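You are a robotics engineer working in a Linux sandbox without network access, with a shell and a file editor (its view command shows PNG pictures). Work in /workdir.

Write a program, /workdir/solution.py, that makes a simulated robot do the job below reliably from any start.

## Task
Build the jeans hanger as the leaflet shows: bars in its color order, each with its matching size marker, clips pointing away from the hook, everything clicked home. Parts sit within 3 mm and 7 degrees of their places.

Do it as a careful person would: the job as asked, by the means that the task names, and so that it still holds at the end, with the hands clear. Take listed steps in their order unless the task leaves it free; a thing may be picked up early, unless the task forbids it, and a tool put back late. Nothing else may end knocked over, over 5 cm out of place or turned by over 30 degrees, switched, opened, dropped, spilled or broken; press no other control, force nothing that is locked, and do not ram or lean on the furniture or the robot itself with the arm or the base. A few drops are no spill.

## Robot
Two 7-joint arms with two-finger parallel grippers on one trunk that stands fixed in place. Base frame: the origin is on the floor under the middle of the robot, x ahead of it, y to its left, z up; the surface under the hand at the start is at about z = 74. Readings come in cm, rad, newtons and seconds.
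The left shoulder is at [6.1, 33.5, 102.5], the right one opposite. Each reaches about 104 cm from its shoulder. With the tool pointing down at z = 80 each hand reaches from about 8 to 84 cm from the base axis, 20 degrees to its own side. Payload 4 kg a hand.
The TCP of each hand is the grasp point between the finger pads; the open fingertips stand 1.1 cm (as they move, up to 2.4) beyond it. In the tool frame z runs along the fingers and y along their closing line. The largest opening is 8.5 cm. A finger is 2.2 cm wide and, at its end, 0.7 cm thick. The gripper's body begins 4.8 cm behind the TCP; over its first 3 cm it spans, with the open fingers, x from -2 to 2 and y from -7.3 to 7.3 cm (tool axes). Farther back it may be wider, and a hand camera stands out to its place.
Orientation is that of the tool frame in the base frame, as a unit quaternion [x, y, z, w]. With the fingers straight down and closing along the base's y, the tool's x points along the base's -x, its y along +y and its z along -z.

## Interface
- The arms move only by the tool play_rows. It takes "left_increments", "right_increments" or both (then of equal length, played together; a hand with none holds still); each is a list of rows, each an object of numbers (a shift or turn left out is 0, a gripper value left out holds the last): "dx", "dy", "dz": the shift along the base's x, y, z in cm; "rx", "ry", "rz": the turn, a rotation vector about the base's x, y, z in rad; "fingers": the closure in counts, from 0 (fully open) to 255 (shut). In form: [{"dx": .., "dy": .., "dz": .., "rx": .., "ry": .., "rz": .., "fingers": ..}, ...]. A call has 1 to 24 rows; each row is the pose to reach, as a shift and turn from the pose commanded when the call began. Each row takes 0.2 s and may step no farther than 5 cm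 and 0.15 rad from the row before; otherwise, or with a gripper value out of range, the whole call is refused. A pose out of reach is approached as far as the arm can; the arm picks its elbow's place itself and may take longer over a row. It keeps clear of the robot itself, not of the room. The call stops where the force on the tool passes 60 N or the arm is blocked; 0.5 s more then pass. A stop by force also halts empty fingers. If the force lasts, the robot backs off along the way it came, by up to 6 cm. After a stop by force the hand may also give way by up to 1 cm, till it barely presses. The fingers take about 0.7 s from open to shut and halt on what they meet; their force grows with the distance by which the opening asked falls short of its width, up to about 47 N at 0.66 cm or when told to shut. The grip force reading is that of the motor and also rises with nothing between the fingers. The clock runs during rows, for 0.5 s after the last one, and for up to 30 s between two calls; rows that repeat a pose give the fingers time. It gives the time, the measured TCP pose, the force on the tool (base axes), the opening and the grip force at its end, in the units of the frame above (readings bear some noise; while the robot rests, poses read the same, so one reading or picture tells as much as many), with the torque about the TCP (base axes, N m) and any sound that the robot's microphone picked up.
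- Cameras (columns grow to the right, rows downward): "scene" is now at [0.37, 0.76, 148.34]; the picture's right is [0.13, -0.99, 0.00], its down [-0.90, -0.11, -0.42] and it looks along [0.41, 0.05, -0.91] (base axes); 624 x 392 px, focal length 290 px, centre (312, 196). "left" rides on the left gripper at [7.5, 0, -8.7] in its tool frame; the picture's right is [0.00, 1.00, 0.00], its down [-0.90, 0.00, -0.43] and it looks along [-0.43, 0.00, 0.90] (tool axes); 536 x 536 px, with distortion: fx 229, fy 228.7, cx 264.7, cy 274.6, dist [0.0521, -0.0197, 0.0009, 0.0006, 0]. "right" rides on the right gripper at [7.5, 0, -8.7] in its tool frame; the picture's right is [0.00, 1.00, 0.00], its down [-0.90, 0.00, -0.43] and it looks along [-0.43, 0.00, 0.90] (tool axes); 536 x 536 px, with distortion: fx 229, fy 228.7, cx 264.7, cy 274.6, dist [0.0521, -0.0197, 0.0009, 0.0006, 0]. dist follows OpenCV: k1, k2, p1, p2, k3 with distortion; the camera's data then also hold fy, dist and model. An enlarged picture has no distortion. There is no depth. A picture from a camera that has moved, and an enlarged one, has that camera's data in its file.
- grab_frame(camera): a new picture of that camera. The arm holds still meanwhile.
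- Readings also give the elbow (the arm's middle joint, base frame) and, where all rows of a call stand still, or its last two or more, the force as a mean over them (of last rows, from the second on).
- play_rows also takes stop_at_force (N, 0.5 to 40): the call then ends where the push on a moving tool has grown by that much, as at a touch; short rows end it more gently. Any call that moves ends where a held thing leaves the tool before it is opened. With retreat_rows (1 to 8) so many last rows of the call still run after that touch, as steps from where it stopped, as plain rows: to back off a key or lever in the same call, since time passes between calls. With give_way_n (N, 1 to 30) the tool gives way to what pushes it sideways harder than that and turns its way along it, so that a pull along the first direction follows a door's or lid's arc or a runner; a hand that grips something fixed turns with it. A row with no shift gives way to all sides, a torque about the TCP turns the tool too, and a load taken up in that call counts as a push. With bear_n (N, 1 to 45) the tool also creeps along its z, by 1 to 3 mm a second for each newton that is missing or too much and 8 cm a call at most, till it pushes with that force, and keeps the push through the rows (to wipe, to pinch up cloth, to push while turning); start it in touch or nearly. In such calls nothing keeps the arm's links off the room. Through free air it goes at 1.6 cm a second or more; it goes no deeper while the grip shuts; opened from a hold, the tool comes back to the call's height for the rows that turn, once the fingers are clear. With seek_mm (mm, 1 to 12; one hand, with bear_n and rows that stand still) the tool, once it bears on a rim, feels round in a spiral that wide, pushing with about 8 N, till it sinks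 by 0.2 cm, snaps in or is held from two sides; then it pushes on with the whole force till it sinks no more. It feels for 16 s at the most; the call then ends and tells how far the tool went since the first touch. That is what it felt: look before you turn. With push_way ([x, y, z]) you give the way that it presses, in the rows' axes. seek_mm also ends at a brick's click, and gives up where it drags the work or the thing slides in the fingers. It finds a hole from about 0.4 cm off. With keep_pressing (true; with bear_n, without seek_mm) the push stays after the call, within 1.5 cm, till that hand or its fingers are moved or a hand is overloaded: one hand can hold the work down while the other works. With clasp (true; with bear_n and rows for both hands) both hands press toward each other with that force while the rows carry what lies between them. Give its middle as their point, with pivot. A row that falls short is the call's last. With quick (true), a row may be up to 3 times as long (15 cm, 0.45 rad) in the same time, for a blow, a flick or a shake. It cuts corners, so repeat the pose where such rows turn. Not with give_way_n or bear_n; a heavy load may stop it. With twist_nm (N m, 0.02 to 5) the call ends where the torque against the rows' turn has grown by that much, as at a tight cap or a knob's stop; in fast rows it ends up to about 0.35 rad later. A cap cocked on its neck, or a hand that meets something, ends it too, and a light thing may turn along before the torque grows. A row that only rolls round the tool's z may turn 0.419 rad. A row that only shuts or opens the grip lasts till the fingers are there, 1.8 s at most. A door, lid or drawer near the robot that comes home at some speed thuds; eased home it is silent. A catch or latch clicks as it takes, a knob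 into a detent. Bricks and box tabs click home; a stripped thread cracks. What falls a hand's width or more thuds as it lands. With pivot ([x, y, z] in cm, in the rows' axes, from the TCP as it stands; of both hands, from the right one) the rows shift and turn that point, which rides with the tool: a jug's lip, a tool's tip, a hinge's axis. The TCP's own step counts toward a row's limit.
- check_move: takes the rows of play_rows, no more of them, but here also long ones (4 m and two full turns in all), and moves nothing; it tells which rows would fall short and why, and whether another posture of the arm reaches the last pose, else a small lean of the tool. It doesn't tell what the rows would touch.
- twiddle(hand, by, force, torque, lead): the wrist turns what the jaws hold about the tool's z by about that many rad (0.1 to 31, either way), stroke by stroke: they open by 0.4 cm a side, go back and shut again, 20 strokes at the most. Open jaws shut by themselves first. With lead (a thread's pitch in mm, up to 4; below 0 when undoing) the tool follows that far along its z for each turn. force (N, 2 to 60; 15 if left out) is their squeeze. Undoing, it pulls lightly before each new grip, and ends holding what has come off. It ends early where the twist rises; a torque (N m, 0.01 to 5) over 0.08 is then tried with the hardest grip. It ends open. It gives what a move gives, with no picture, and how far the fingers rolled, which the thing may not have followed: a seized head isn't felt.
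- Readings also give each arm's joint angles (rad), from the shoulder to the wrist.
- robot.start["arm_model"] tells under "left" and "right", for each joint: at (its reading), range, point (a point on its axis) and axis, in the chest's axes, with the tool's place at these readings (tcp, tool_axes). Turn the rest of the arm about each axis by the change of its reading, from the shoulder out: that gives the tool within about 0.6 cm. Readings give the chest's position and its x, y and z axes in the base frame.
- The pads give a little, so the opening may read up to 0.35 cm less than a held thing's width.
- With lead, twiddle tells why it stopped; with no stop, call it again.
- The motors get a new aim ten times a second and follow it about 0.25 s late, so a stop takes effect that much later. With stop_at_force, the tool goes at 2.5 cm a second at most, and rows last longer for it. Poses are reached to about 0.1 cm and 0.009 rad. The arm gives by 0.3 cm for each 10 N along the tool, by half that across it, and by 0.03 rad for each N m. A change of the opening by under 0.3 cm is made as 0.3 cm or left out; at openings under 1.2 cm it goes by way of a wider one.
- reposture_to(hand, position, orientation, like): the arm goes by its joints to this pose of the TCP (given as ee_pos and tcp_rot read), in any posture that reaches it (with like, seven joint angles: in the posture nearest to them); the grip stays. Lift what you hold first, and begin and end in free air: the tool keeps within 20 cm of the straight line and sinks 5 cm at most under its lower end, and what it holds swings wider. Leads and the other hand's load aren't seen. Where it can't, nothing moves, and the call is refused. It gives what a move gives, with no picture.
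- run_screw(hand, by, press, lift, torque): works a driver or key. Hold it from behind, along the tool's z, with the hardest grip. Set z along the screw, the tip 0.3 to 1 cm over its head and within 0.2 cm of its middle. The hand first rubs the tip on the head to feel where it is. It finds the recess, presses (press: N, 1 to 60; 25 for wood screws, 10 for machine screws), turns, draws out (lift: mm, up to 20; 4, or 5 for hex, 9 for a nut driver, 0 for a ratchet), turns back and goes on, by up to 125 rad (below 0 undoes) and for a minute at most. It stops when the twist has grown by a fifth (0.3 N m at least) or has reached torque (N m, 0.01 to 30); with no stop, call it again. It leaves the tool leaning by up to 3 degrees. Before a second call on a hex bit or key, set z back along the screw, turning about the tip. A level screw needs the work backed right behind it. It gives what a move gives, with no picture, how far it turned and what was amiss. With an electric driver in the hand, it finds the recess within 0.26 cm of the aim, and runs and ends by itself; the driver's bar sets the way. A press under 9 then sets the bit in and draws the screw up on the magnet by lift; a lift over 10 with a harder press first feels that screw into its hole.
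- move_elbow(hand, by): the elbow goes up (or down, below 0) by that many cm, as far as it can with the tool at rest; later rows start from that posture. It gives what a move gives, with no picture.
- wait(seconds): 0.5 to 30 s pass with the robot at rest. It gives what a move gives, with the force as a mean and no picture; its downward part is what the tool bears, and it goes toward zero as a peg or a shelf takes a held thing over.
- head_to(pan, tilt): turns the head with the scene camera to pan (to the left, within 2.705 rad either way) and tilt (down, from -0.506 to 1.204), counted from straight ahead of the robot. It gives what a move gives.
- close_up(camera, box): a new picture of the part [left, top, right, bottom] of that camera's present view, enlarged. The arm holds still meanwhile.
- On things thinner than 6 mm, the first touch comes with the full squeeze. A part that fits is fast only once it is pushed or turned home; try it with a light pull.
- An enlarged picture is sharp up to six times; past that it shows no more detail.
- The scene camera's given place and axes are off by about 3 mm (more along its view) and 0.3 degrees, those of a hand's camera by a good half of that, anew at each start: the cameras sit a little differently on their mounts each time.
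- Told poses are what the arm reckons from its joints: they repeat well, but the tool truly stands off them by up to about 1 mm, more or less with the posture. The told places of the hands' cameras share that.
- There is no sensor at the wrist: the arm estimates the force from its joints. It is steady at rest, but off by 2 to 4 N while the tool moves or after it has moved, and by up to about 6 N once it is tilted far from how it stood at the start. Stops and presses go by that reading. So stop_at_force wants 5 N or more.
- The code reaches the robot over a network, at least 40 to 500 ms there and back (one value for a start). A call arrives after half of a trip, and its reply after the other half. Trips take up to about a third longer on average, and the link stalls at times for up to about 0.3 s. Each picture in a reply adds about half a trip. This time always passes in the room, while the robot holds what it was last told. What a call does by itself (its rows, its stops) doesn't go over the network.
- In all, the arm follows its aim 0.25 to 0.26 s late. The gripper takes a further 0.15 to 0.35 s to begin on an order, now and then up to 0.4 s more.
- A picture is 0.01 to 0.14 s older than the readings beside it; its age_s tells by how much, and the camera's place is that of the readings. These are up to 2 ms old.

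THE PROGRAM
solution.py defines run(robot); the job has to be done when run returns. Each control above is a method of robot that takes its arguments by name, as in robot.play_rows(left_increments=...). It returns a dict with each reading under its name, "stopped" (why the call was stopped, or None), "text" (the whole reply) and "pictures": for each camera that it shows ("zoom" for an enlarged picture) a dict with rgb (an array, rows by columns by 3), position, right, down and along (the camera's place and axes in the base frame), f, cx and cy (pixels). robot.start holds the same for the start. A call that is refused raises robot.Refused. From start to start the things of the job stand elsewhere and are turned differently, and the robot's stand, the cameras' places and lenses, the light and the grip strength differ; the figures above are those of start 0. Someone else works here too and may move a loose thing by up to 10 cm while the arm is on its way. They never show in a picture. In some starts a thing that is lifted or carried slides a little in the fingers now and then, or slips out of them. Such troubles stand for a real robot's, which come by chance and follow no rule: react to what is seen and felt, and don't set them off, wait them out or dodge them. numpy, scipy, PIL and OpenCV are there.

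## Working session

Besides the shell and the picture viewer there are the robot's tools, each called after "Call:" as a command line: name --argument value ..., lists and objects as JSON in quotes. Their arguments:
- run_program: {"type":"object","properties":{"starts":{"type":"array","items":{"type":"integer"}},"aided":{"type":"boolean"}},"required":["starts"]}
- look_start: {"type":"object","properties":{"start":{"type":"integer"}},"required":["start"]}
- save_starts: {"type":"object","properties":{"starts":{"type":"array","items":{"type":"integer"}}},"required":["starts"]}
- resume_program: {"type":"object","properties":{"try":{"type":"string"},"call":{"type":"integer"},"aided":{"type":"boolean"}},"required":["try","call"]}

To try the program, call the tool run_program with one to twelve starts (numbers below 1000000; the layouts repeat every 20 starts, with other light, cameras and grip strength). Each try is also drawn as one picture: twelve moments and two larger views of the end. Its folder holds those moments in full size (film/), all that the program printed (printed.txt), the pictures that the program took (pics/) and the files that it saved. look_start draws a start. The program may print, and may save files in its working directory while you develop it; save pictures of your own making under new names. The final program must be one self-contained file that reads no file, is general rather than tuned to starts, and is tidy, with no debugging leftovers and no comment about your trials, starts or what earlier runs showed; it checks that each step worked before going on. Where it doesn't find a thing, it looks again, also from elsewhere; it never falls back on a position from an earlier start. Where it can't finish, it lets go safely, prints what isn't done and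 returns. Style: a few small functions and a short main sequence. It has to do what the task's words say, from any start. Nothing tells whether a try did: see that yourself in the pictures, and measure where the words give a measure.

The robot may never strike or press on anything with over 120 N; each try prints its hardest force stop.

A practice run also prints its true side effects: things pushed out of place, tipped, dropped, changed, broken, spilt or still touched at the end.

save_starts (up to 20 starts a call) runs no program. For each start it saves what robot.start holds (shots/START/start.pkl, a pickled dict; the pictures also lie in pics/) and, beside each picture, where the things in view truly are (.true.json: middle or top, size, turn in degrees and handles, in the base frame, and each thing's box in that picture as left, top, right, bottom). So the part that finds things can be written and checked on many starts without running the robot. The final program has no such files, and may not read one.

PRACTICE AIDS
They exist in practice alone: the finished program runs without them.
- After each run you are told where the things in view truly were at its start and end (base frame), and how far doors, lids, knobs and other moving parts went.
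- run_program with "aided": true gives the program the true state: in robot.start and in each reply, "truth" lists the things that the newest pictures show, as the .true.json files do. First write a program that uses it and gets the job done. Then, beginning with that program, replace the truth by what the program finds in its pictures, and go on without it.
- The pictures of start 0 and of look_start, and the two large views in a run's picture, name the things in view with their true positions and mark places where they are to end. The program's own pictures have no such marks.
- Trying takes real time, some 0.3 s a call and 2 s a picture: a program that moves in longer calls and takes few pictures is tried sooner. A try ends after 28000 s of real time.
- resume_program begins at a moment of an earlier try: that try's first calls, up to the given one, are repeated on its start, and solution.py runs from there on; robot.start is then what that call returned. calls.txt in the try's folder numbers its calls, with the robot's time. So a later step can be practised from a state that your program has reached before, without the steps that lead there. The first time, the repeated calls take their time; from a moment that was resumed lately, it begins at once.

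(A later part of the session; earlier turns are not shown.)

Call:
run_program --starts '[0,1]' --aided true

```text
start 0: the program ran to its end; ended at 54 s after 38 calls; force stops 0; side effects: none; picture: runs/011_start0/film.png
truly, at the start (base frame, cm): hanger frame middle [45.1, 4.4, 75.4], turned -90.0 degrees; hanger hook middle [34.5, 26.1, 75.7], turned -90.0 degrees; pink hanger bar middle [45.1, 39.5, 75.3], turned -90.0 degrees; teal hanger bar middle [45.1, 48.5, 75.3], turned -90.0 degrees; yellow hanger bar middle [45.1, 35.0, 75.3], turned -90.0 degrees; purple hanger bar middle [45.1, 44.0, 75.3], turned -90.0 degrees; hanger clip middle [38.8, -21.4, 75.8], turned -84.0 degrees; hanger clip middle [44.7, -21.4, 75.8], turned -98.0 degrees; hanger clip middle [53.0, -18.0, 75.6], turned -13.0 degrees; hanger clip middle [63.7, -24.9, 75.3], turned 38.0 degrees; hanger clip middle [38.4, -30.4, 75.8], turned -98.0 degrees; hanger clip middle [47.6, -29.7, 75.6], turned 92.0 degrees; hanger clip middle [51.1, -37.6, 75.0], turned 153.0 degrees; hanger clip middle [59.9, -31.7, 75.6], turned 3.0 degrees; pink size marker middle [30.2, -17.4, 75.7], turned -37.0 degrees; teal size marker middle [34.4, -37.6, 75.0], turned -18.0 degrees
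truly, at the end (base frame, cm): hanger frame middle [45.1, 4.4, 75.4], turned -90.0 degrees; hanger hook middle [34.5, 26.1, 75.7], turned -90.0 degrees; pink hanger bar middle [45.1, 39.5, 75.3], turned -90.0 degrees; teal hanger bar middle [45.1, 48.5, 75.3], turned -90.0 degrees; yellow hanger bar middle [45.1, 35.0, 75.3], turned -90.0 degrees; purple hanger bar middle [45.1, 44.0, 75.3], turned -90.0 degrees; hanger clip middle [38.8, -21.4, 75.8], turned -84.0 degrees; hanger clip middle [44.7, -21.4, 75.8], turned -98.0 degrees; hanger clip middle [53.0, -18.0, 75.6], turned -13.0 degrees; hanger clip middle [63.7, -24.9, 75.3], turned 38.0 degrees; hanger clip middle [38.4, -30.4, 75.8], turned -98.0 degrees; hanger clip middle [47.6, -29.7, 75.6], turned 92.0 degrees; hanger clip middle [51.1, -37.6, 75.0], turned 153.0 degrees; hanger clip middle [59.9, -31.7, 75.6], turned 3.0 degrees; pink size marker middle [30.2, -17.4, 75.7], turned -37.0 degrees; teal size marker middle [34.4, -37.6, 75.0], turned -18.0 degrees

start 1: the program ran to its end; ended at 48 s after 38 calls; force stops 0; side effects: none; picture: runs/011_start1/film.png
truly, at the start (base frame, cm): hanger frame middle [50.5, 4.8, 75.4], turned -90.0 degrees; hanger hook middle [40.1, 26.6, 75.7], turned -90.0 degrees; pink hanger bar middle [50.8, 39.9, 75.3], turned -90.0 degrees; teal hanger bar middle [50.9, 48.9, 75.3], turned -90.0 degrees; yellow hanger bar middle [50.8, 35.4, 75.3], turned -90.0 degrees; purple hanger bar middle [50.8, 44.4, 75.3], turned -90.0 degrees; hanger clip middle [42.8, -19.9, 75.6], turned 102.0 degrees; hanger clip middle [49.9, -21.0, 75.8], turned -98.0 degrees; hanger clip middle [55.1, -23.0, 75.6], turned 96.0 degrees; hanger clip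 middle [61.6, -19.7, 75.6], turned 31.0 degrees; hanger clip middle [43.6, -29.9, 75.8], turned -98.0 degrees; hanger clip middle [49.2, -30.5, 75.6], turned 81.0 degrees; hanger clip middle [54.0, -36.9, 75.4], turned -70.0 degrees; hanger clip middle [63.0, -32.9, 75.6], turned 109.0 degrees; pink size marker middle [32.6, -21.6, 75.4], turned 115.0 degrees; teal size marker middle [44.3, -36.4, 75.4], turned -121.0 degrees
truly, at the end (base frame, cm): hanger frame middle [50.5, 4.8, 75.4], turned -90.0 degrees; hanger hook middle [40.1, 26.6, 75.7], turned -90.0 degrees; pink hanger bar middle [50.8, 39.9, 75.3], turned -90.0 degrees; teal hanger bar middle [50.9, 48.9, 75.3], turned -90.0 degrees; yellow hanger bar middle [50.8, 35.4, 75.3], turned -90.0 degrees; purple hanger bar middle [50.8, 44.4, 75.3], turned -90.0 degrees; hanger clip middle [42.8, -19.9, 75.6], turned 102.0 degrees; hanger clip middle [49.9, -21.0, 75.8], turned -98.0 degrees; hanger clip middle [55.1, -23.0, 75.6], turned 96.0 degrees; hanger clip middle [61.6, -19.7, 75.6], turned 31.0 degrees; hanger clip middle [43.6, -29.9, 75.8], turned -98.0 degrees; hanger clip middle [49.2, -30.5, 75.6], turned 81.0 degrees; hanger clip middle [54.0, -36.9, 75.4], turned -70.0 degrees; hanger clip middle [63.0, -32.9, 75.6], turned 109.0 degrees; pink size marker middle [32.6, -21.6, 75.4], turned 115.0 degrees; teal size marker middle [44.3, -36.4, 75.4], turned -121.0 degrees
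```

Call:
run_program --starts '[2,3,4,5,6,7,8,9,10]' --aided true

```text
start 2: the program ran to its end; ended at 56 s after 41 calls; force stops 0; side effects: none; picture: runs/012_start2/film.png
truly, at the start (base frame, cm): hanger frame middle [55.1, -0.6, 75.4], turned -90.0 degrees; hanger hook middle [44.5, 21.1, 75.7], turned -90.0 degrees; pink hanger bar middle [55.1, 34.5, 75.3], turned -90.0 degrees; teal hanger bar middle [61.0, 42.7, 75.3], turned 86.0 degrees; yellow hanger bar middle [55.1, 30.0, 75.3], turned -90.0 degrees; purple hanger bar middle [55.1, 39.0, 75.3], turned -90.0 degrees; hanger clip middle [47.9, -21.3, 75.6], turned 0.0 degrees; hanger clip middle [54.7, -26.4, 75.8], turned -98.0 degrees; hanger clip middle [61.3, -26.4, 75.8], turned -87.0 degrees; hanger clip middle [76.3, -28.5, 75.0], turned 123.0 degrees; hanger clip middle [50.1, -36.1, 75.6], turned 111.0 degrees; hanger clip middle [55.6, -37.1, 75.6], turned -75.0 degrees; hanger clip middle [61.4, -35.4, 75.8], turned -84.0 degrees; hanger clip middle [72.9, -35.3, 75.4], turned -29.0 degrees; pink size marker middle [42.1, -28.8, 75.7], turned -90.0 degrees; teal size marker middle [43.8, -38.1, 75.7], turned -18.0 degrees
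truly, at the end (base frame, cm): hanger frame middle [55.1, -0.6, 75.4], turned -90.0 degrees; hanger hook middle [44.5, 21.1, 75.7], turned -90.0 degrees; pink hanger bar middle [55.1, 34.5, 75.3], turned -90.0 degrees; teal hanger bar middle [61.0, 42.7, 75.3], turned 86.0 degrees; yellow hanger bar middle [55.1, 30.0, 75.3], turned -90.0 degrees; purple hanger bar middle [55.1, 39.0, 75.3], turned -90.0 degrees; hanger clip middle [47.9, -21.3, 75.6], turned 0.0 degrees; hanger clip middle [54.7, -26.4, 75.8], turned -98.0 degrees; hanger clip middle [61.3, -26.4, 75.8], turned -87.0 degrees; hanger clip middle [76.3, -28.5, 75.0], turned 123.0 degrees; hanger clip middle [50.1, -36.1, 75.6], turned 111.0 degrees; hanger clip middle [55.6, -37.1, 75.6], turned -75.0 degrees; hanger clip middle [61.4, -35.4, 75.8], turned -84.0 degrees; hanger clip middle [72.9, -35.3, 75.4], turned -29.0 degrees; pink size marker middle [42.1, -28.8, 75.7], turned -90.0 degrees; teal size marker middle [43.8, -38.1, 75.7], turned -18.0 degrees

start 3: the program ran to its end; ended at 62 s after 38 calls; force stops 0; side effects: none; picture: runs/012_start3/film.png
truly, at the start (base frame, cm): hanger frame middle [40.2, 9.2, 75.4], turned -91.0 degrees; hanger hook middle [29.9, 31.0, 75.7], turned -91.0 degrees; pink hanger bar middle [40.7, 44.3, 75.3], turned -91.0 degrees; teal hanger bar middle [40.8, 53.3, 75.3], turned -91.0 degrees; yellow hanger bar middle [40.6, 39.8, 75.3], turned -91.0 degrees; purple hanger bar middle [40.7, 48.8, 75.3], turned -91.0 degrees; hanger clip middle [32.2, -15.1, 75.6], turned -19.0 degrees; hanger clip middle [39.5, -16.5, 75.8], turned -99.0 degrees; hanger clip middle [45.5, -12.3, 75.6], turned 173.0 degrees; hanger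 clip middle [54.0, -19.8, 75.6], turned 166.0 degrees; hanger clip middle [28.3, -25.8, 75.6], turned -158.0 degrees; hanger clip middle [22.1, -26.5, 75.3], turned 93.0 degrees; hanger clip middle [46.4, -32.0, 75.5], turned 33.0 degrees; hanger clip middle [53.4, -28.0, 75.6], turned -63.0 degrees; pink size marker middle [26.1, -15.1, 75.7], turned -178.0 degrees; teal size marker middle [41.5, -24.0, 75.7], turned 151.0 degrees
truly, at the end (base frame, cm): hanger frame middle [40.2, 9.2, 75.4], turned -91.0 degrees; hanger hook middle [29.9, 31.0, 75.7], turned -91.0 degrees; pink hanger bar middle [40.7, 44.3, 75.3], turned -91.0 degrees; teal hanger bar middle [40.8, 53.3, 75.3], turned -91.0 degrees; yellow hanger bar middle [40.6, 39.8, 75.3], turned -91.0 degrees; purple hanger bar middle [40.7, 48.8, 75.3], turned -91.0 degrees; hanger clip middle [32.2, -15.1, 75.6], turned -19.0 degrees; hanger clip middle [39.5, -16.5, 75.8], turned -99.0 degrees; hanger clip middle [45.5, -12.3, 75.6], turned 173.0 degrees; hanger clip middle [54.0, -19.8, 75.6], turned 166.0 degrees; hanger clip middle [28.3, -25.8, 75.6], turned -158.0 degrees; hanger clip middle [22.1, -26.5, 75.3], turned 93.0 degrees; hanger clip middle [46.4, -32.0, 75.5], turned 33.0 degrees; hanger clip middle [53.4, -28.0, 75.6], turned -63.0 degrees; pink size marker middle [26.1, -15.1, 75.7], turned -178.0 degrees; teal size marker middle [41.5, -24.0, 75.7], turned 151.0 degrees

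start 4: the program ran to its end; ended at 51 s after 40 calls; force stops 0; side effects: none; picture: runs/012_start4/film.png
truly, at the start (base frame, cm): hanger frame middle [40.1, -0.6, 75.4], turned -90.0 degrees; hanger hook middle [29.5, 21.1, 75.7], turned -90.0 degrees; pink hanger bar middle [40.1, 34.5, 75.3], turned -90.0 degrees; teal hanger bar middle [44.7, 43.4, 75.3], turned -96.0 degrees; yellow hanger bar middle [34.6, 29.8, 75.3], turned 89.0 degrees; purple hanger bar middle [51.2, 38.6, 75.3], turned -91.0 degrees; hanger clip middle [33.4, -24.9, 75.6], turned -50.0 degrees; hanger clip middle [39.7, -26.4, 75.8], turned -98.0 degrees; hanger clip middle [46.3, -26.4, 75.8], turned -87.0 degrees; hanger clip middle [58.0, -26.0, 75.4], turned -120.0 degrees; hanger clip middle [32.4, -38.7, 75.6], turned -129.0 degrees; hanger clip middle [40.0, -35.4, 75.8], turned -87.0 degrees; hanger clip middle [45.9, -33.6, 75.6], turned -24.0 degrees; hanger clip middle [53.6, -35.7, 75.6], turned 154.0 degrees; pink size marker middle [25.9, -28.1, 75.7], turned 101.0 degrees; teal size marker middle [49.8, -42.0, 75.4], turned -114.0 degrees
truly, at the end (base frame, cm): hanger frame middle [40.1, -0.6, 75.4], turned -90.0 degrees; hanger hook middle [29.5, 21.1, 75.7], turned -90.0 degrees; pink hanger bar middle [40.1, 34.5, 75.3], turned -90.0 degrees; teal hanger bar middle [44.7, 43.4, 75.3], turned -96.0 degrees; yellow hanger bar middle [34.6, 29.8, 75.3], turned 89.0 degrees; purple hanger bar middle [51.2, 38.6, 75.3], turned -91.0 degrees; hanger clip middle [33.4, -24.9, 75.6], turned -50.0 degrees; hanger clip middle [39.7, -26.4, 75.8], turned -98.0 degrees; hanger clip middle [46.3, -26.4, 75.8], turned -87.0 degrees; hanger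 clip middle [58.0, -26.0, 75.4], turned -120.0 degrees; hanger clip middle [32.4, -38.7, 75.6], turned -129.0 degrees; hanger clip middle [40.0, -35.4, 75.8], turned -87.0 degrees; hanger clip middle [45.9, -33.6, 75.6], turned -24.0 degrees; hanger clip middle [53.6, -35.7, 75.6], turned 154.0 degrees; pink size marker middle [25.9, -28.1, 75.7], turned 101.0 degrees; teal size marker middle [49.8, -42.0, 75.4], turned -114.0 degrees

start 5: the program ran to its end; ended at 46 s after 38 calls; force stops 0; side effects: none; picture: runs/012_start5/film.png
truly, at the start (base frame, cm): hanger frame middle [45.5, 4.5, 75.4], turned -90.0 degrees; hanger hook middle [35.1, 26.3, 75.7], turned -90.0 degrees; pink hanger bar middle [45.8, 39.6, 75.3], turned -90.0 degrees; teal hanger bar middle [45.9, 48.6, 75.3], turned -90.0 degrees; yellow hanger bar middle [45.8, 35.1, 75.3], turned -90.0 degrees; purple hanger bar middle [45.8, 44.1, 75.3], turned -90.0 degrees; hanger clip middle [38.9, -19.5, 75.6], turned 25.0 degrees; hanger clip middle [47.0, -25.4, 75.6], turned -101.0 degrees; hanger clip middle [46.6, -18.7, 75.6], turned 14.0 degrees; hanger clip middle [58.9, -21.8, 75.6], turned 77.0 degrees; hanger clip middle [38.5, -30.2, 75.8], turned -98.0 degrees; hanger clip middle [45.3, -32.7, 75.6], turned -101.0 degrees; hanger clip middle [63.1, -31.7, 75.4], turned -74.0 degrees; hanger clip middle [57.4, -30.3, 75.8], turned -98.0 degrees; pink size marker middle [26.7, -22.5, 75.1], turned -9.0 degrees; teal size marker middle [27.7, -29.5, 75.4], turned 11.0 degrees
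truly, at the end (base frame, cm): hanger frame middle [45.5, 4.5, 75.4], turned -90.0 degrees; hanger hook middle [35.1, 26.3, 75.7], turned -90.0 degrees; pink hanger bar middle [45.8, 39.6, 75.3], turned -90.0 degrees; teal hanger bar middle [45.9, 48.6, 75.3], turned -90.0 degrees; yellow hanger bar middle [45.8, 35.1, 75.3], turned -90.0 degrees; purple hanger bar middle [45.8, 44.1, 75.3], turned -90.0 degrees; hanger clip middle [38.9, -19.5, 75.6], turned 25.0 degrees; hanger clip middle [47.0, -25.4, 75.6], turned -101.0 degrees; hanger clip middle [46.6, -18.7, 75.6], turned 14.0 degrees; hanger clip middle [58.9, -21.8, 75.6], turned 77.0 degrees; hanger clip middle [38.5, -30.2, 75.8], turned -98.0 degrees; hanger clip middle [45.3, -32.7, 75.6], turned -101.0 degrees; hanger clip middle [63.1, -31.7, 75.4], turned -74.0 degrees; hanger clip middle [57.4, -30.3, 75.8], turned -98.0 degrees; pink size marker middle [26.7, -22.5, 75.1], turned -9.0 degrees; teal size marker middle [27.7, -29.5, 75.4], turned 11.0 degrees

start 6: the program ran to its end; ended at 48 s after 38 calls; force stops 0; side effects: none; picture: runs/012_start6/film.png
truly, at the start (base frame, cm): hanger frame middle [50.1, 4.4, 75.4], turned -90.0 degrees; hanger hook middle [39.5, 26.1, 75.7], turned -90.0 degrees; pink hanger bar middle [50.1, 39.5, 75.3], turned -90.0 degrees; teal hanger bar middle [50.1, 48.5, 75.3], turned -90.0 degrees; yellow hanger bar middle [50.1, 35.0, 75.3], turned -90.0 degrees; purple hanger bar middle [50.1, 44.0, 75.3], turned -90.0 degrees; hanger clip middle [33.2, -25.8, 75.5], turned -179.0 degrees; hanger clip middle [49.7, -21.4, 75.8], turned -98.0 degrees; hanger clip middle [56.3, -21.4, 75.8], turned -87.0 degrees; hanger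 clip middle [65.6, -18.9, 75.6], turned -75.0 degrees; hanger clip middle [43.4, -30.4, 75.8], turned -98.0 degrees; hanger clip middle [50.0, -30.4, 75.8], turned -87.0 degrees; hanger clip middle [60.4, -37.1, 75.4], turned 20.0 degrees; hanger clip middle [62.3, -30.4, 75.8], turned -98.0 degrees; pink size marker middle [39.6, -23.4, 75.7], turned -5.0 degrees; teal size marker middle [35.5, -42.1, 75.1], turned -84.0 degrees
truly, at the end (base frame, cm): hanger frame middle [50.1, 4.4, 75.4], turned -90.0 degrees; hanger hook middle [39.5, 26.1, 75.7], turned -90.0 degrees; pink hanger bar middle [50.1, 39.5, 75.3], turned -90.0 degrees; teal hanger bar middle [50.1, 48.5, 75.3], turned -90.0 degrees; yellow hanger bar middle [50.1, 35.0, 75.3], turned -90.0 degrees; purple hanger bar middle [50.1, 44.0, 75.3], turned -90.0 degrees; hanger clip middle [33.2, -25.8, 75.5], turned -179.0 degrees; hanger clip middle [49.7, -21.4, 75.8], turned -98.0 degrees; hanger clip middle [56.3, -21.4, 75.8], turned -87.0 degrees; hanger clip middle [65.6, -18.9, 75.6], turned -75.0 degrees; hanger clip middle [43.4, -30.4, 75.8], turned -98.0 degrees; hanger clip middle [50.0, -30.4, 75.8], turned -87.0 degrees; hanger clip middle [60.4, -37.1, 75.4], turned 20.0 degrees; hanger clip middle [62.3, -30.4, 75.8], turned -98.0 degrees; pink size marker middle [39.6, -23.4, 75.7], turned -5.0 degrees; teal size marker middle [35.5, -42.1, 75.1], turned -84.0 degrees

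start 7: the program ran to its end; ended at 49 s after 40 calls; force stops 0; side effects: none; picture: runs/012_start7/film.png
truly, at the start (base frame, cm): hanger frame middle [50.1, -0.6, 75.4], turned -90.0 degrees; hanger hook middle [39.5, 21.1, 75.7], turned -90.0 degrees; pink hanger bar middle [50.1, 34.5, 75.3], turned -90.0 degrees; teal hanger bar middle [50.1, 43.5, 75.3], turned -90.0 degrees; yellow hanger bar middle [50.1, 30.0, 75.3], turned -90.0 degrees; purple hanger bar middle [50.1, 39.0, 75.3], turned -90.0 degrees; hanger clip middle [34.6, -26.2, 75.6], turned -137.0 degrees; hanger clip middle [50.8, -24.5, 75.6], turned 71.0 degrees; hanger clip middle [56.3, -26.4, 75.8], turned -87.0 degrees; hanger clip middle [63.7, -29.4, 75.6], turned 88.0 degrees; hanger clip middle [43.4, -35.4, 75.8], turned -98.0 degrees; hanger clip middle [52.9, -34.4, 75.6], turned -90.0 degrees; hanger clip middle [58.2, -34.1, 75.6], turned -89.0 degrees; hanger clip middle [64.7, -39.1, 75.6], turned -74.0 degrees; pink size marker middle [32.3, -8.1, 75.4], turned 34.0 degrees; teal size marker middle [40.7, -40.9, 75.7], turned -179.0 degrees
truly, at the end (base frame, cm): hanger frame middle [50.1, -0.6, 75.4], turned -90.0 degrees; hanger hook middle [39.5, 21.1, 75.7], turned -90.0 degrees; pink hanger bar middle [50.1, 34.5, 75.3], turned -90.0 degrees; teal hanger bar middle [50.1, 43.5, 75.3], turned -90.0 degrees; yellow hanger bar middle [50.1, 30.0, 75.3], turned -90.0 degrees; purple hanger bar middle [50.1, 39.0, 75.3], turned -90.0 degrees; hanger clip middle [34.6, -26.2, 75.6], turned -137.0 degrees; hanger clip middle [50.8, -24.5, 75.6], turned 71.0 degrees; hanger clip middle [56.3, -26.4, 75.8], turned -87.0 degrees; hanger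 clip middle [63.7, -29.4, 75.6], turned 88.0 degrees; hanger clip middle [43.4, -35.4, 75.8], turned -98.0 degrees; hanger clip middle [52.9, -34.4, 75.6], turned -90.0 degrees; hanger clip middle [58.2, -34.1, 75.6], turned -89.0 degrees; hanger clip middle [64.7, -39.1, 75.6], turned -74.0 degrees; pink size marker middle [32.3, -8.1, 75.4], turned 34.0 degrees; teal size marker middle [40.7, -40.9, 75.7], turned -179.0 degrees

start 8: the program ran to its end; ended at 52 s after 39 calls; force stops 0; side effects: none; picture: runs/012_start8/film.png
truly, at the start (base frame, cm): hanger frame middle [50.1, 14.3, 75.4], turned -90.0 degrees; hanger hook middle [39.5, 36.1, 75.7], turned -90.0 degrees; pink hanger bar middle [50.1, 49.5, 75.3], turned -90.0 degrees; teal hanger bar middle [50.1, 58.5, 75.3], turned -90.0 degrees; yellow hanger bar middle [50.1, 45.0, 75.3], turned -90.0 degrees; purple hanger bar middle [50.1, 54.0, 75.3], turned -90.0 degrees; hanger clip middle [72.8, -12.6, 75.0], turned 121.0 degrees; hanger clip middle [49.7, -11.4, 75.8], turned -98.0 degrees; hanger clip middle [56.3, -11.4, 75.8], turned -87.0 degrees; hanger clip middle [62.7, -11.4, 75.8], turned -84.0 degrees; hanger clip middle [45.2, -22.4, 75.6], turned -65.0 degrees; hanger clip middle [50.0, -20.4, 75.8], turned -87.0 degrees; hanger clip middle [56.4, -20.4, 75.8], turned -84.0 degrees; hanger clip middle [68.0, -22.1, 75.4], turned -18.0 degrees; pink size marker middle [41.8, -8.5, 75.7], turned -77.0 degrees; teal size marker middle [39.0, -24.3, 75.7], turned -110.0 degrees
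truly, at the end (base frame, cm): hanger frame middle [50.1, 14.3, 75.4], turned -90.0 degrees; hanger hook middle [39.5, 36.1, 75.7], turned -90.0 degrees; pink hanger bar middle [50.1, 49.5, 75.3], turned -90.0 degrees; teal hanger bar middle [50.1, 58.5, 75.3], turned -90.0 degrees; yellow hanger bar middle [50.1, 45.0, 75.3], turned -90.0 degrees; purple hanger bar middle [50.1, 54.0, 75.3], turned -90.0 degrees; hanger clip middle [72.8, -12.6, 75.0], turned 121.0 degrees; hanger clip middle [49.7, -11.4, 75.8], turned -98.0 degrees; hanger clip middle [56.3, -11.4, 75.8], turned -87.0 degrees; hanger clip middle [62.7, -11.4, 75.8], turned -84.0 degrees; hanger clip middle [45.2, -22.4, 75.6], turned -65.0 degrees; hanger clip middle [50.0, -20.4, 75.8], turned -87.0 degrees; hanger clip middle [56.4, -20.4, 75.8], turned -84.0 degrees; hanger clip middle [68.0, -22.1, 75.4], turned -18.0 degrees; pink size marker middle [41.8, -8.5, 75.7], turned -77.0 degrees; teal size marker middle [39.0, -24.3, 75.7], turned -110.0 degrees

start 9: the program ran to its end; ended at 47 s after 40 calls; force stops 0; side effects: none; picture: runs/012_start9/film.png
truly, at the start (base frame, cm): hanger frame middle [45.1, -0.6, 75.4], turned -90.0 degrees; hanger hook middle [34.5, 24.1, 75.7], turned -4.0 degrees; pink hanger bar middle [45.1, 34.5, 75.3], turned -90.0 degrees; teal hanger bar middle [45.1, 43.5, 75.3], turned -90.0 degrees; yellow hanger bar middle [45.1, 30.0, 75.3], turned -90.0 degrees; purple hanger bar middle [45.1, 39.0, 75.3], turned -90.0 degrees; hanger clip middle [38.1, -32.8, 75.6], turned -15.0 degrees; hanger clip middle [44.7, -26.4, 75.8], turned -98.0 degrees; hanger clip middle [51.3, -26.4, 75.8], turned -87.0 degrees; hanger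 clip middle [58.7, -21.8, 75.6], turned 13.0 degrees; hanger clip middle [58.8, -33.1, 75.6], turned 22.0 degrees; hanger clip middle [38.8, -38.2, 75.6], turned 163.0 degrees; hanger clip middle [51.4, -35.4, 75.8], turned -84.0 degrees; hanger clip middle [57.2, -39.7, 75.6], turned 25.0 degrees; pink size marker middle [39.4, -23.8, 75.7], turned -133.0 degrees; teal size marker middle [45.9, -35.3, 75.7], turned -146.0 degrees
truly, at the end (base frame, cm): hanger frame middle [45.1, -0.6, 75.4], turned -90.0 degrees; hanger hook middle [34.5, 24.1, 75.7], turned -4.0 degrees; pink hanger bar middle [45.1, 34.5, 75.3], turned -90.0 degrees; teal hanger bar middle [45.1, 43.5, 75.3], turned -90.0 degrees; yellow hanger bar middle [45.1, 30.0, 75.3], turned -90.0 degrees; purple hanger bar middle [45.1, 39.0, 75.3], turned -90.0 degrees; hanger clip middle [38.1, -32.8, 75.6], turned -15.0 degrees; hanger clip middle [44.7, -26.4, 75.8], turned -98.0 degrees; hanger clip middle [51.3, -26.4, 75.8], turned -87.0 degrees; hanger clip middle [58.7, -21.8, 75.6], turned 13.0 degrees; hanger clip middle [58.8, -33.1, 75.6], turned 22.0 degrees; hanger clip middle [38.8, -38.2, 75.6], turned 163.0 degrees; hanger clip middle [51.4, -35.4, 75.8], turned -84.0 degrees; hanger clip middle [57.2, -39.7, 75.6], turned 25.0 degrees; pink size marker middle [39.4, -23.8, 75.7], turned -133.0 degrees; teal size marker middle [45.9, -35.3, 75.7], turned -146.0 degrees

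start 10: the program ran to its end; ended at 52 s after 38 calls; force stops 0; side effects: none; picture: runs/012_start10/film.png
truly, at the start (base frame, cm): hanger frame middle [50.1, 9.4, 75.4], turned -90.0 degrees; hanger hook middle [39.4, 31.1, 75.7], turned -90.0 degrees; pink hanger bar middle [50.1, 44.5, 75.3], turned -90.0 degrees; teal hanger bar middle [50.1, 53.5, 75.3], turned -90.0 degrees; yellow hanger bar middle [50.1, 40.0, 75.3], turned -90.0 degrees; purple hanger bar middle [50.1, 49.0, 75.3], turned -90.0 degrees; hanger clip middle [68.7, -13.4, 75.3], turned 54.0 degrees; hanger clip middle [50.4, -18.0, 75.6], turned -10.0 degrees; hanger clip middle [56.3, -16.4, 75.8], turned -87.0 degrees; hanger clip middle [60.7, -15.6, 75.6], turned -78.0 degrees; hanger clip middle [44.3, -25.3, 75.6], turned 88.0 degrees; hanger clip middle [50.0, -25.4, 75.8], turned -87.0 degrees; hanger clip middle [56.4, -25.4, 75.8], turned -84.0 degrees; hanger clip middle [63.3, -30.2, 75.6], turned -47.0 degrees; pink size marker middle [42.5, -18.5, 75.7], turned 69.0 degrees; teal size marker middle [34.1, -28.7, 75.7], turned -42.0 degrees
truly, at the end (base frame, cm): hanger frame middle [50.1, 9.4, 75.4], turned -90.0 degrees; hanger hook middle [39.4, 31.1, 75.7], turned -90.0 degrees; pink hanger bar middle [50.1, 44.5, 75.3], turned -90.0 degrees; teal hanger bar middle [50.1, 53.5, 75.3], turned -90.0 degrees; yellow hanger bar middle [50.1, 40.0, 75.3], turned -90.0 degrees; purple hanger bar middle [50.1, 49.0, 75.3], turned -90.0 degrees; hanger clip middle [68.7, -13.4, 75.3], turned 54.0 degrees; hanger clip middle [50.4, -18.0, 75.6], turned -10.0 degrees; hanger clip middle [56.3, -16.4, 75.8], turned -87.0 degrees; hanger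 clip middle [60.7, -15.6, 75.6], turned -78.0 degrees; hanger clip middle [44.3, -25.3, 75.6], turned 88.0 degrees; hanger clip middle [50.0, -25.4, 75.8], turned -87.0 degrees; hanger clip middle [56.4, -25.4, 75.8], turned -84.0 degrees; hanger clip middle [63.3, -30.2, 75.6], turned -47.0 degrees; pink size marker middle [42.5, -18.5, 75.7], turned 69.0 degrees; teal size marker middle [34.1, -28.7, 75.7], turned -42.0 degrees
```

Call:
run_program --starts '[11,12,13,14,15,16,17,18,19]' --aided true

```text
start 11: the program ran to its end; ended at 46 s after 38 calls; force stops 0; side effects: none; picture: runs/013_start11/film.png
truly, at the start (base frame, cm): hanger frame middle [50.1, 9.4, 75.4], turned -90.0 degrees; hanger hook middle [56.3, 32.3, 75.7], turned 172.0 degrees; pink hanger bar middle [45.4, 44.9, 75.3], turned -88.0 degrees; teal hanger bar middle [50.1, 53.5, 75.3], turned -90.0 degrees; yellow hanger bar middle [50.1, 40.0, 75.3], turned -90.0 degrees; purple hanger bar middle [50.1, 49.0, 75.3], turned -90.0 degrees; hanger clip middle [39.4, -17.5, 75.6], turned 61.0 degrees; hanger clip middle [49.5, -12.6, 75.6], turned -39.0 degrees; hanger clip middle [56.3, -16.4, 75.8], turned -87.0 degrees; hanger clip middle [75.0, -21.9, 75.0], turned 101.0 degrees; hanger clip middle [40.1, -24.3, 75.6], turned -179.0 degrees; hanger clip middle [49.6, -30.9, 75.6], turned -57.0 degrees; hanger clip middle [60.3, -28.7, 75.6], turned -113.0 degrees; hanger clip middle [67.4, -30.2, 75.5], turned -10.0 degrees; pink size marker middle [32.3, 6.9, 75.4], turned 164.0 degrees; teal size marker middle [47.9, -23.8, 75.7], turned -130.0 degrees
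truly, at the end (base frame, cm): hanger frame middle [50.1, 9.4, 75.4], turned -90.0 degrees; hanger hook middle [56.3, 32.3, 75.7], turned 172.0 degrees; pink hanger bar middle [45.4, 44.9, 75.3], turned -88.0 degrees; teal hanger bar middle [50.1, 53.5, 75.3], turned -90.0 degrees; yellow hanger bar middle [50.1, 40.0, 75.3], turned -90.0 degrees; purple hanger bar middle [50.1, 49.0, 75.3], turned -90.0 degrees; hanger clip middle [39.4, -17.5, 75.6], turned 61.0 degrees; hanger clip middle [49.5, -12.6, 75.6], turned -39.0 degrees; hanger clip middle [56.3, -16.4, 75.8], turned -87.0 degrees; hanger clip middle [75.0, -21.9, 75.0], turned 101.0 degrees; hanger clip middle [40.1, -24.3, 75.6], turned -179.0 degrees; hanger clip middle [49.6, -30.9, 75.6], turned -57.0 degrees; hanger clip middle [60.3, -28.7, 75.6], turned -113.0 degrees; hanger clip middle [67.4, -30.2, 75.5], turned -10.0 degrees; pink size marker middle [32.3, 6.9, 75.4], turned 164.0 degrees; teal size marker middle [47.9, -23.8, 75.7], turned -130.0 degrees

start 12: the program ran to its end; ended at 54 s after 38 calls; force stops 0; side effects: none; picture: runs/013_start12/film.png
truly, at the start (base frame, cm): hanger frame middle [45.1, 9.3, 75.4], turned -90.0 degrees; hanger hook middle [34.5, 31.1, 75.7], turned -90.0 degrees; pink hanger bar middle [45.1, 44.5, 75.3], turned -90.0 degrees; teal hanger bar middle [45.1, 53.5, 75.3], turned -90.0 degrees; yellow hanger bar middle [45.1, 40.0, 75.3], turned -90.0 degrees; purple hanger bar middle [45.1, 49.0, 75.3], turned -90.0 degrees; hanger clip middle [34.3, -22.5, 75.6], turned -37.0 degrees; hanger clip middle [40.6, -16.8, 75.6], turned -11.0 degrees; hanger clip middle [52.9, -17.6, 75.6], turned 107.0 degrees; hanger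 clip middle [60.9, -14.5, 75.6], turned -51.0 degrees; hanger clip middle [38.5, -30.5, 75.6], turned -154.0 degrees; hanger clip middle [45.0, -25.4, 75.8], turned -87.0 degrees; hanger clip middle [51.9, -27.9, 75.6], turned 77.0 degrees; hanger clip middle [59.3, -25.9, 75.6], turned 179.0 degrees; pink size marker middle [34.8, -16.0, 75.7], turned -110.0 degrees; teal size marker middle [27.3, -23.5, 75.4], turned 5.0 degrees
truly, at the end (base frame, cm): hanger frame middle [45.1, 9.3, 75.4], turned -90.0 degrees; hanger hook middle [34.5, 31.1, 75.7], turned -90.0 degrees; pink hanger bar middle [45.1, 44.5, 75.3], turned -90.0 degrees; teal hanger bar middle [45.1, 53.5, 75.3], turned -90.0 degrees; yellow hanger bar middle [45.1, 40.0, 75.3], turned -90.0 degrees; purple hanger bar middle [45.1, 49.0, 75.3], turned -90.0 degrees; hanger clip middle [34.3, -22.5, 75.6], turned -37.0 degrees; hanger clip middle [40.6, -16.8, 75.6], turned -11.0 degrees; hanger clip middle [52.9, -17.6, 75.6], turned 107.0 degrees; hanger clip middle [60.9, -14.5, 75.6], turned -51.0 degrees; hanger clip middle [38.5, -30.5, 75.6], turned -154.0 degrees; hanger clip middle [45.0, -25.4, 75.8], turned -87.0 degrees; hanger clip middle [51.9, -27.9, 75.6], turned 77.0 degrees; hanger clip middle [59.3, -25.9, 75.6], turned 179.0 degrees; pink size marker middle [34.8, -16.0, 75.7], turned -110.0 degrees; teal size marker middle [27.3, -23.5, 75.4], turned 5.0 degrees

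start 13: the program ran to its end; ended at 58 s after 41 calls; force stops 0; side effects: none; picture: runs/013_start13/film.png
truly, at the start (base frame, cm): hanger frame middle [40.1, -0.7, 75.4], turned -90.0 degrees; hanger hook middle [29.5, 21.1, 75.7], turned -90.0 degrees; pink hanger bar middle [40.1, 34.5, 75.3], turned -90.0 degrees; teal hanger bar middle [40.1, 43.5, 75.3], turned -90.0 degrees; yellow hanger bar middle [40.1, 30.0, 75.3], turned -90.0 degrees; purple hanger bar middle [40.1, 39.0, 75.3], turned -90.0 degrees; hanger clip middle [31.9, -27.0, 75.6], turned -49.0 degrees; hanger clip middle [38.3, -25.9, 75.6], turned -61.0 degrees; hanger clip middle [46.6, -22.9, 75.6], turned -96.0 degrees; hanger clip middle [67.2, -32.2, 75.0], turned 149.0 degrees; hanger clip middle [33.4, -35.4, 75.8], turned -98.0 degrees; hanger clip middle [37.2, -33.7, 75.6], turned -95.0 degrees; hanger clip middle [45.7, -37.0, 75.6], turned -39.0 degrees; hanger clip middle [52.3, -35.4, 75.8], turned -98.0 degrees; pink size marker middle [22.9, -28.0, 75.4], turned 135.0 degrees; teal size marker middle [22.9, -38.4, 75.5], turned 56.0 degrees
truly, at the end (base frame, cm): hanger frame middle [40.1, -0.7, 75.4], turned -90.0 degrees; hanger hook middle [29.5, 21.1, 75.7], turned -90.0 degrees; pink hanger bar middle [40.1, 34.5, 75.3], turned -90.0 degrees; teal hanger bar middle [40.1, 43.5, 75.3], turned -90.0 degrees; yellow hanger bar middle [40.1, 30.0, 75.3], turned -90.0 degrees; purple hanger bar middle [40.1, 39.0, 75.3], turned -90.0 degrees; hanger clip middle [31.9, -27.0, 75.6], turned -49.0 degrees; hanger clip middle [38.3, -25.9, 75.6], turned -61.0 degrees; hanger clip middle [46.6, -22.9, 75.6], turned -96.0 degrees; hanger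 clip middle [67.2, -32.2, 75.0], turned 149.0 degrees; hanger clip middle [33.4, -35.4, 75.8], turned -98.0 degrees; hanger clip middle [37.2, -33.7, 75.6], turned -95.0 degrees; hanger clip middle [45.7, -37.0, 75.6], turned -39.0 degrees; hanger clip middle [52.3, -35.4, 75.8], turned -98.0 degrees; pink size marker middle [22.9, -28.0, 75.4], turned 135.0 degrees; teal size marker middle [22.9, -38.4, 75.5], turned 56.0 degrees

start 14: the program ran to its end; ended at 54 s after 39 calls; force stops 0; side effects: none; picture: runs/013_start14/film.png
truly, at the start (base frame, cm): hanger frame middle [40.1, 4.4, 75.4], turned -90.0 degrees; hanger hook middle [29.5, 26.1, 75.7], turned -90.0 degrees; pink hanger bar middle [37.3, 38.1, 75.3], turned 90.0 degrees; teal hanger bar middle [40.1, 48.5, 75.3], turned -90.0 degrees; yellow hanger bar middle [40.1, 35.0, 75.3], turned -90.0 degrees; purple hanger bar middle [40.1, 44.0, 75.3], turned -90.0 degrees; hanger clip middle [63.6, -20.7, 75.0], turned 43.0 degrees; hanger clip middle [36.9, -18.2, 75.6], turned -99.0 degrees; hanger clip middle [46.4, -24.1, 75.6], turned -147.0 degrees; hanger clip middle [54.4, -20.1, 75.6], turned -111.0 degrees; hanger clip middle [34.2, -28.2, 75.6], turned -146.0 degrees; hanger clip middle [42.2, -29.7, 75.6], turned 11.0 degrees; hanger clip middle [44.5, -35.7, 75.6], turned -1.0 degrees; hanger clip middle [56.2, -29.9, 75.6], turned -130.0 degrees; pink size marker middle [27.2, -16.7, 75.7], turned -76.0 degrees; teal size marker middle [35.8, -36.6, 75.4], turned 135.0 degrees
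truly, at the end (base frame, cm): hanger frame middle [40.1, 4.4, 75.4], turned -90.0 degrees; hanger hook middle [29.5, 26.1, 75.7], turned -90.0 degrees; pink hanger bar middle [37.3, 38.1, 75.3], turned 90.0 degrees; teal hanger bar middle [40.1, 48.5, 75.3], turned -90.0 degrees; yellow hanger bar middle [40.1, 35.0, 75.3], turned -90.0 degrees; purple hanger bar middle [40.1, 44.0, 75.3], turned -90.0 degrees; hanger clip middle [63.6, -20.7, 75.0], turned 43.0 degrees; hanger clip middle [36.9, -18.2, 75.6], turned -99.0 degrees; hanger clip middle [46.4, -24.1, 75.6], turned -147.0 degrees; hanger clip middle [54.4, -20.1, 75.6], turned -111.0 degrees; hanger clip middle [34.2, -28.2, 75.6], turned -146.0 degrees; hanger clip middle [42.2, -29.7, 75.6], turned 11.0 degrees; hanger clip middle [44.5, -35.7, 75.6], turned -1.0 degrees; hanger clip middle [56.2, -29.9, 75.6], turned -130.0 degrees; pink size marker middle [27.2, -16.7, 75.7], turned -76.0 degrees; teal size marker middle [35.8, -36.6, 75.4], turned 135.0 degrees

start 15: the program ran to its end; ended at 59 s after 40 calls; force stops 0; side effects: none; picture: runs/013_start15/film.png
truly, at the start (base frame, cm): hanger frame middle [50.1, -0.6, 75.4], turned -90.0 degrees; hanger hook middle [39.5, 21.1, 75.7], turned -90.0 degrees; pink hanger bar middle [54.5, 33.9, 75.3], turned -92.0 degrees; teal hanger bar middle [50.1, 43.5, 75.3], turned -90.0 degrees; yellow hanger bar middle [50.1, 30.0, 75.3], turned -90.0 degrees; purple hanger bar middle [50.1, 39.0, 75.3], turned -90.0 degrees; hanger clip middle [43.8, -26.4, 75.8], turned -84.0 degrees; hanger clip middle [49.7, -26.4, 75.8], turned -98.0 degrees; hanger clip middle [56.3, -26.4, 75.8], turned -87.0 degrees;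 hanger clip middle [74.8, -26.9, 75.0], turned -171.0 degrees; hanger clip middle [60.6, -41.5, 75.5], turned 179.0 degrees; hanger clip middle [50.0, -35.4, 75.8], turned -87.0 degrees; hanger clip middle [45.8, -38.9, 75.6], turned 82.0 degrees; hanger clip middle [62.8, -34.2, 75.6], turned 149.0 degrees; pink size marker middle [37.1, -28.8, 75.7], turned -90.0 degrees; teal size marker middle [54.1, -42.7, 75.0], turned 0.0 degrees
truly, at the end (base frame, cm): hanger frame middle [50.1, -0.6, 75.4], turned -90.0 degrees; hanger hook middle [39.5, 21.1, 75.7], turned -90.0 degrees; pink hanger bar middle [54.5, 33.9, 75.3], turned -92.0 degrees; teal hanger bar middle [50.1, 43.5, 75.3], turned -90.0 degrees; yellow hanger bar middle [50.1, 30.0, 75.3], turned -90.0 degrees; purple hanger bar middle [50.1, 39.0, 75.3], turned -90.0 degrees; hanger clip middle [43.8, -26.4, 75.8], turned -84.0 degrees; hanger clip middle [49.7, -26.4, 75.8], turned -98.0 degrees; hanger clip middle [56.3, -26.4, 75.8], turned -87.0 degrees; hanger clip middle [74.8, -26.9, 75.0], turned -171.0 degrees; hanger clip middle [60.6, -41.5, 75.5], turned 179.0 degrees; hanger clip middle [50.0, -35.4, 75.8], turned -87.0 degrees; hanger clip middle [45.8, -38.9, 75.6], turned 82.0 degrees; hanger clip middle [62.8, -34.2, 75.6], turned 149.0 degrees; pink size marker middle [37.1, -28.8, 75.7], turned -90.0 degrees; teal size marker middle [54.1, -42.7, 75.0], turned 0.0 degrees

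start 16: the program ran to its end; ended at 53 s after 38 calls; force stops 0; side effects: none; picture: runs/013_start16/film.png
truly, at the start (base frame, cm): hanger frame middle [55.1, 9.4, 75.4], turned -90.0 degrees; hanger hook middle [44.4, 31.1, 75.7], turned -90.0 degrees; pink hanger bar middle [58.3, 45.3, 75.3], turned -91.0 degrees; teal hanger bar middle [55.1, 53.5, 75.3], turned -90.0 degrees; yellow hanger bar middle [55.1, 40.0, 75.3], turned -90.0 degrees; purple hanger bar middle [55.1, 49.0, 75.3], turned -90.0 degrees; hanger clip middle [48.8, -16.4, 75.8], turned -84.0 degrees; hanger clip middle [54.8, -17.5, 75.6], turned 8.0 degrees; hanger clip middle [62.4, -13.9, 75.6], turned 157.0 degrees; hanger clip middle [40.9, -12.8, 75.6], turned -55.0 degrees; hanger clip middle [67.0, -29.9, 75.6], turned -74.0 degrees; hanger clip middle [55.0, -25.4, 75.8], turned -87.0 degrees; hanger clip middle [47.9, -30.1, 75.6], turned -179.0 degrees; hanger clip middle [67.6, -23.6, 75.6], turned 25.0 degrees; pink size marker middle [47.8, -22.5, 75.7], turned 144.0 degrees; teal size marker middle [40.3, -32.0, 75.4], turned -48.0 degrees
truly, at the end (base frame, cm): hanger frame middle [55.1, 9.4, 75.4], turned -90.0 degrees; hanger hook middle [44.4, 31.1, 75.7], turned -90.0 degrees; pink hanger bar middle [58.3, 45.3, 75.3], turned -91.0 degrees; teal hanger bar middle [55.1, 53.5, 75.3], turned -90.0 degrees; yellow hanger bar middle [55.1, 40.0, 75.3], turned -90.0 degrees; purple hanger bar middle [55.1, 49.0, 75.3], turned -90.0 degrees; hanger clip middle [48.8, -16.4, 75.8], turned -84.0 degrees; hanger clip middle [54.8, -17.5, 75.6], turned 8.0 degrees; hanger clip middle [62.4, -13.9, 75.6], turned 157.0 degrees; hanger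 clip middle [40.9, -12.8, 75.6], turned -55.0 degrees; hanger clip middle [67.0, -29.9, 75.6], turned -74.0 degrees; hanger clip middle [55.0, -25.4, 75.8], turned -87.0 degrees; hanger clip middle [47.9, -30.1, 75.6], turned -179.0 degrees; hanger clip middle [67.6, -23.6, 75.6], turned 25.0 degrees; pink size marker middle [47.8, -22.5, 75.7], turned 144.0 degrees; teal size marker middle [40.3, -32.0, 75.4], turned -48.0 degrees

start 17: the program ran to its end; ended at 52 s after 40 calls; force stops 0; side effects: none; picture: runs/013_start17/film.png
truly, at the start (base frame, cm): hanger frame middle [50.1, -0.6, 75.4], turned -90.0 degrees; hanger hook middle [39.5, 21.1, 75.7], turned -90.0 degrees; pink hanger bar middle [48.3, 34.7, 75.3], turned 92.0 degrees; teal hanger bar middle [50.1, 43.5, 75.3], turned -90.0 degrees; yellow hanger bar middle [50.1, 30.0, 75.3], turned -90.0 degrees; purple hanger bar middle [50.1, 39.0, 75.3], turned -90.0 degrees; hanger clip middle [32.4, -14.1, 75.3], turned -82.0 degrees; hanger clip middle [50.9, -26.3, 75.6], turned 75.0 degrees; hanger clip middle [56.3, -26.4, 75.8], turned -87.0 degrees; hanger clip middle [62.6, -24.4, 75.6], turned -54.0 degrees; hanger clip middle [43.4, -35.4, 75.8], turned -98.0 degrees; hanger clip middle [50.0, -35.4, 75.8], turned -87.0 degrees; hanger clip middle [56.4, -35.4, 75.8], turned -84.0 degrees; hanger clip middle [61.7, -42.1, 75.4], turned -54.0 degrees; pink size marker middle [32.2, -30.3, 75.4], turned 168.0 degrees; teal size marker middle [37.6, -41.5, 75.6], turned 47.0 degrees
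truly, at the end (base frame, cm): hanger frame middle [50.1, -0.6, 75.4], turned -90.0 degrees; hanger hook middle [39.5, 21.1, 75.7], turned -90.0 degrees; pink hanger bar middle [48.3, 34.7, 75.3], turned 92.0 degrees; teal hanger bar middle [50.1, 43.5, 75.3], turned -90.0 degrees; yellow hanger bar middle [50.1, 30.0, 75.3], turned -90.0 degrees; purple hanger bar middle [50.1, 39.0, 75.3], turned -90.0 degrees; hanger clip middle [32.4, -14.1, 75.3], turned -82.0 degrees; hanger clip middle [50.9, -26.3, 75.6], turned 75.0 degrees; hanger clip middle [56.3, -26.4, 75.8], turned -87.0 degrees; hanger clip middle [62.6, -24.4, 75.6], turned -54.0 degrees; hanger clip middle [43.4, -35.4, 75.8], turned -98.0 degrees; hanger clip middle [50.0, -35.4, 75.8], turned -87.0 degrees; hanger clip middle [56.4, -35.4, 75.8], turned -84.0 degrees; hanger clip middle [61.7, -42.1, 75.4], turned -54.0 degrees; pink size marker middle [32.2, -30.3, 75.4], turned 168.0 degrees; teal size marker middle [37.6, -41.5, 75.6], turned 47.0 degrees

start 18: the program ran to its end; ended at 55 s after 38 calls; force stops 0; side effects: none; picture: runs/013_start18/film.png
truly, at the start (base frame, cm): hanger frame middle [45.1, 9.4, 75.4], turned -90.0 degrees; hanger hook middle [34.4, 31.1, 75.7], turned -90.0 degrees; pink hanger bar middle [45.1, 44.5, 75.3], turned -90.0 degrees; teal hanger bar middle [45.1, 53.5, 75.3], turned -90.0 degrees; yellow hanger bar middle [45.1, 40.0, 75.3], turned -90.0 degrees; purple hanger bar middle [45.1, 49.0, 75.3], turned -90.0 degrees; hanger clip middle [38.8, -16.4, 75.8], turned -84.0 degrees; hanger clip middle [44.3, -12.1, 75.6], turned -38.0 degrees; hanger clip middle [51.3, -16.4, 75.8], turned -87.0 degrees; hanger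 clip middle [64.0, -14.7, 75.0], turned 90.0 degrees; hanger clip middle [35.1, -30.0, 75.6], turned 104.0 degrees; hanger clip middle [45.0, -25.4, 75.8], turned -87.0 degrees; hanger clip middle [54.6, -31.8, 75.5], turned 91.0 degrees; hanger clip middle [62.5, -30.0, 75.5], turned -170.0 degrees; pink size marker middle [32.0, -22.8, 75.7], turned 148.0 degrees; teal size marker middle [49.1, -32.3, 75.4], turned -21.0 degrees
truly, at the end (base frame, cm): hanger frame middle [45.1, 9.4, 75.4], turned -90.0 degrees; hanger hook middle [34.4, 31.1, 75.7], turned -90.0 degrees; pink hanger bar middle [45.1, 44.5, 75.3], turned -90.0 degrees; teal hanger bar middle [45.1, 53.5, 75.3], turned -90.0 degrees; yellow hanger bar middle [45.1, 40.0, 75.3], turned -90.0 degrees; purple hanger bar middle [45.1, 49.0, 75.3], turned -90.0 degrees; hanger clip middle [38.8, -16.4, 75.8], turned -84.0 degrees; hanger clip middle [44.3, -12.1, 75.6], turned -38.0 degrees; hanger clip middle [51.3, -16.4, 75.8], turned -87.0 degrees; hanger clip middle [64.0, -14.7, 75.0], turned 90.0 degrees; hanger clip middle [35.1, -30.0, 75.6], turned 104.0 degrees; hanger clip middle [45.0, -25.4, 75.8], turned -87.0 degrees; hanger clip middle [54.6, -31.8, 75.5], turned 91.0 degrees; hanger clip middle [62.5, -30.0, 75.5], turned -170.0 degrees; pink size marker middle [32.0, -22.8, 75.7], turned 148.0 degrees; teal size marker middle [49.1, -32.3, 75.4], turned -21.0 degrees

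start 19: the program ran to its end; ended at 55 s after 38 calls; force stops 0; side effects: none; picture: runs/013_start19/film.png
truly, at the start (base frame, cm): hanger frame middle [40.1, 9.3, 75.4], turned -90.0 degrees; hanger hook middle [29.5, 31.1, 75.7], turned -90.0 degrees; pink hanger bar middle [40.1, 44.5, 75.3], turned -90.0 degrees; teal hanger bar middle [40.1, 53.5, 75.3], turned -90.0 degrees; yellow hanger bar middle [40.1, 40.0, 75.3], turned -90.0 degrees; purple hanger bar middle [40.1, 49.0, 75.3], turned -90.0 degrees; hanger clip middle [32.1, -14.1, 75.6], turned -63.0 degrees; hanger clip middle [39.7, -16.4, 75.8], turned -98.0 degrees; hanger clip middle [44.8, -14.5, 75.6], turned 81.0 degrees; hanger clip middle [27.2, -14.0, 75.6], turned 79.0 degrees; hanger clip middle [34.8, -30.4, 75.6], turned 130.0 degrees; hanger clip middle [40.0, -25.4, 75.8], turned -87.0 degrees; hanger clip middle [45.3, -24.2, 75.6], turned -27.0 degrees; hanger clip middle [52.3, -25.4, 75.8], turned -98.0 degrees; pink size marker middle [32.2, -19.8, 75.7], turned 6.0 degrees; teal size marker middle [27.1, -28.4, 75.7], turned -90.0 degrees
truly, at the end (base frame, cm): hanger frame middle [40.1, 9.3, 75.4], turned -90.0 degrees; hanger hook middle [29.5, 31.1, 75.7], turned -90.0 degrees; pink hanger bar middle [40.1, 44.5, 75.3], turned -90.0 degrees; teal hanger bar middle [40.1, 53.5, 75.3], turned -90.0 degrees; yellow hanger bar middle [40.1, 40.0, 75.3], turned -90.0 degrees; purple hanger bar middle [40.1, 49.0, 75.3], turned -90.0 degrees; hanger clip middle [32.1, -14.1, 75.6], turned -63.0 degrees; hanger clip middle [39.7, -16.4, 75.8], turned -98.0 degrees; hanger clip middle [44.8, -14.5, 75.6], turned 81.0 degrees; hanger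 clip middle [27.2, -14.0, 75.6], turned 79.0 degrees; hanger clip middle [34.8, -30.4, 75.6], turned 130.0 degrees; hanger clip middle [40.0, -25.4, 75.8], turned -87.0 degrees; hanger clip middle [45.3, -24.2, 75.6], turned -27.0 degrees; hanger clip middle [52.3, -25.4, 75.8], turned -98.0 degrees; pink size marker middle [32.2, -19.8, 75.7], turned 6.0 degrees; teal size marker middle [27.1, -28.4, 75.7], turned -90.0 degrees
```

```bash
cd /workdir; ls -d runs/01[1-3]*
```

```text
runs/011_start0
runs/011_start1
runs/012_start10
runs/012_start2
runs/012_start3
runs/012_start4
runs/012_start5
runs/012_start6
runs/012_start7
runs/012_start8
runs/012_start9
runs/013_start11
runs/013_start12
runs/013_start13
runs/013_start14
runs/013_start15
runs/013_start16
runs/013_start17
runs/013_start18
runs/013_start19
```

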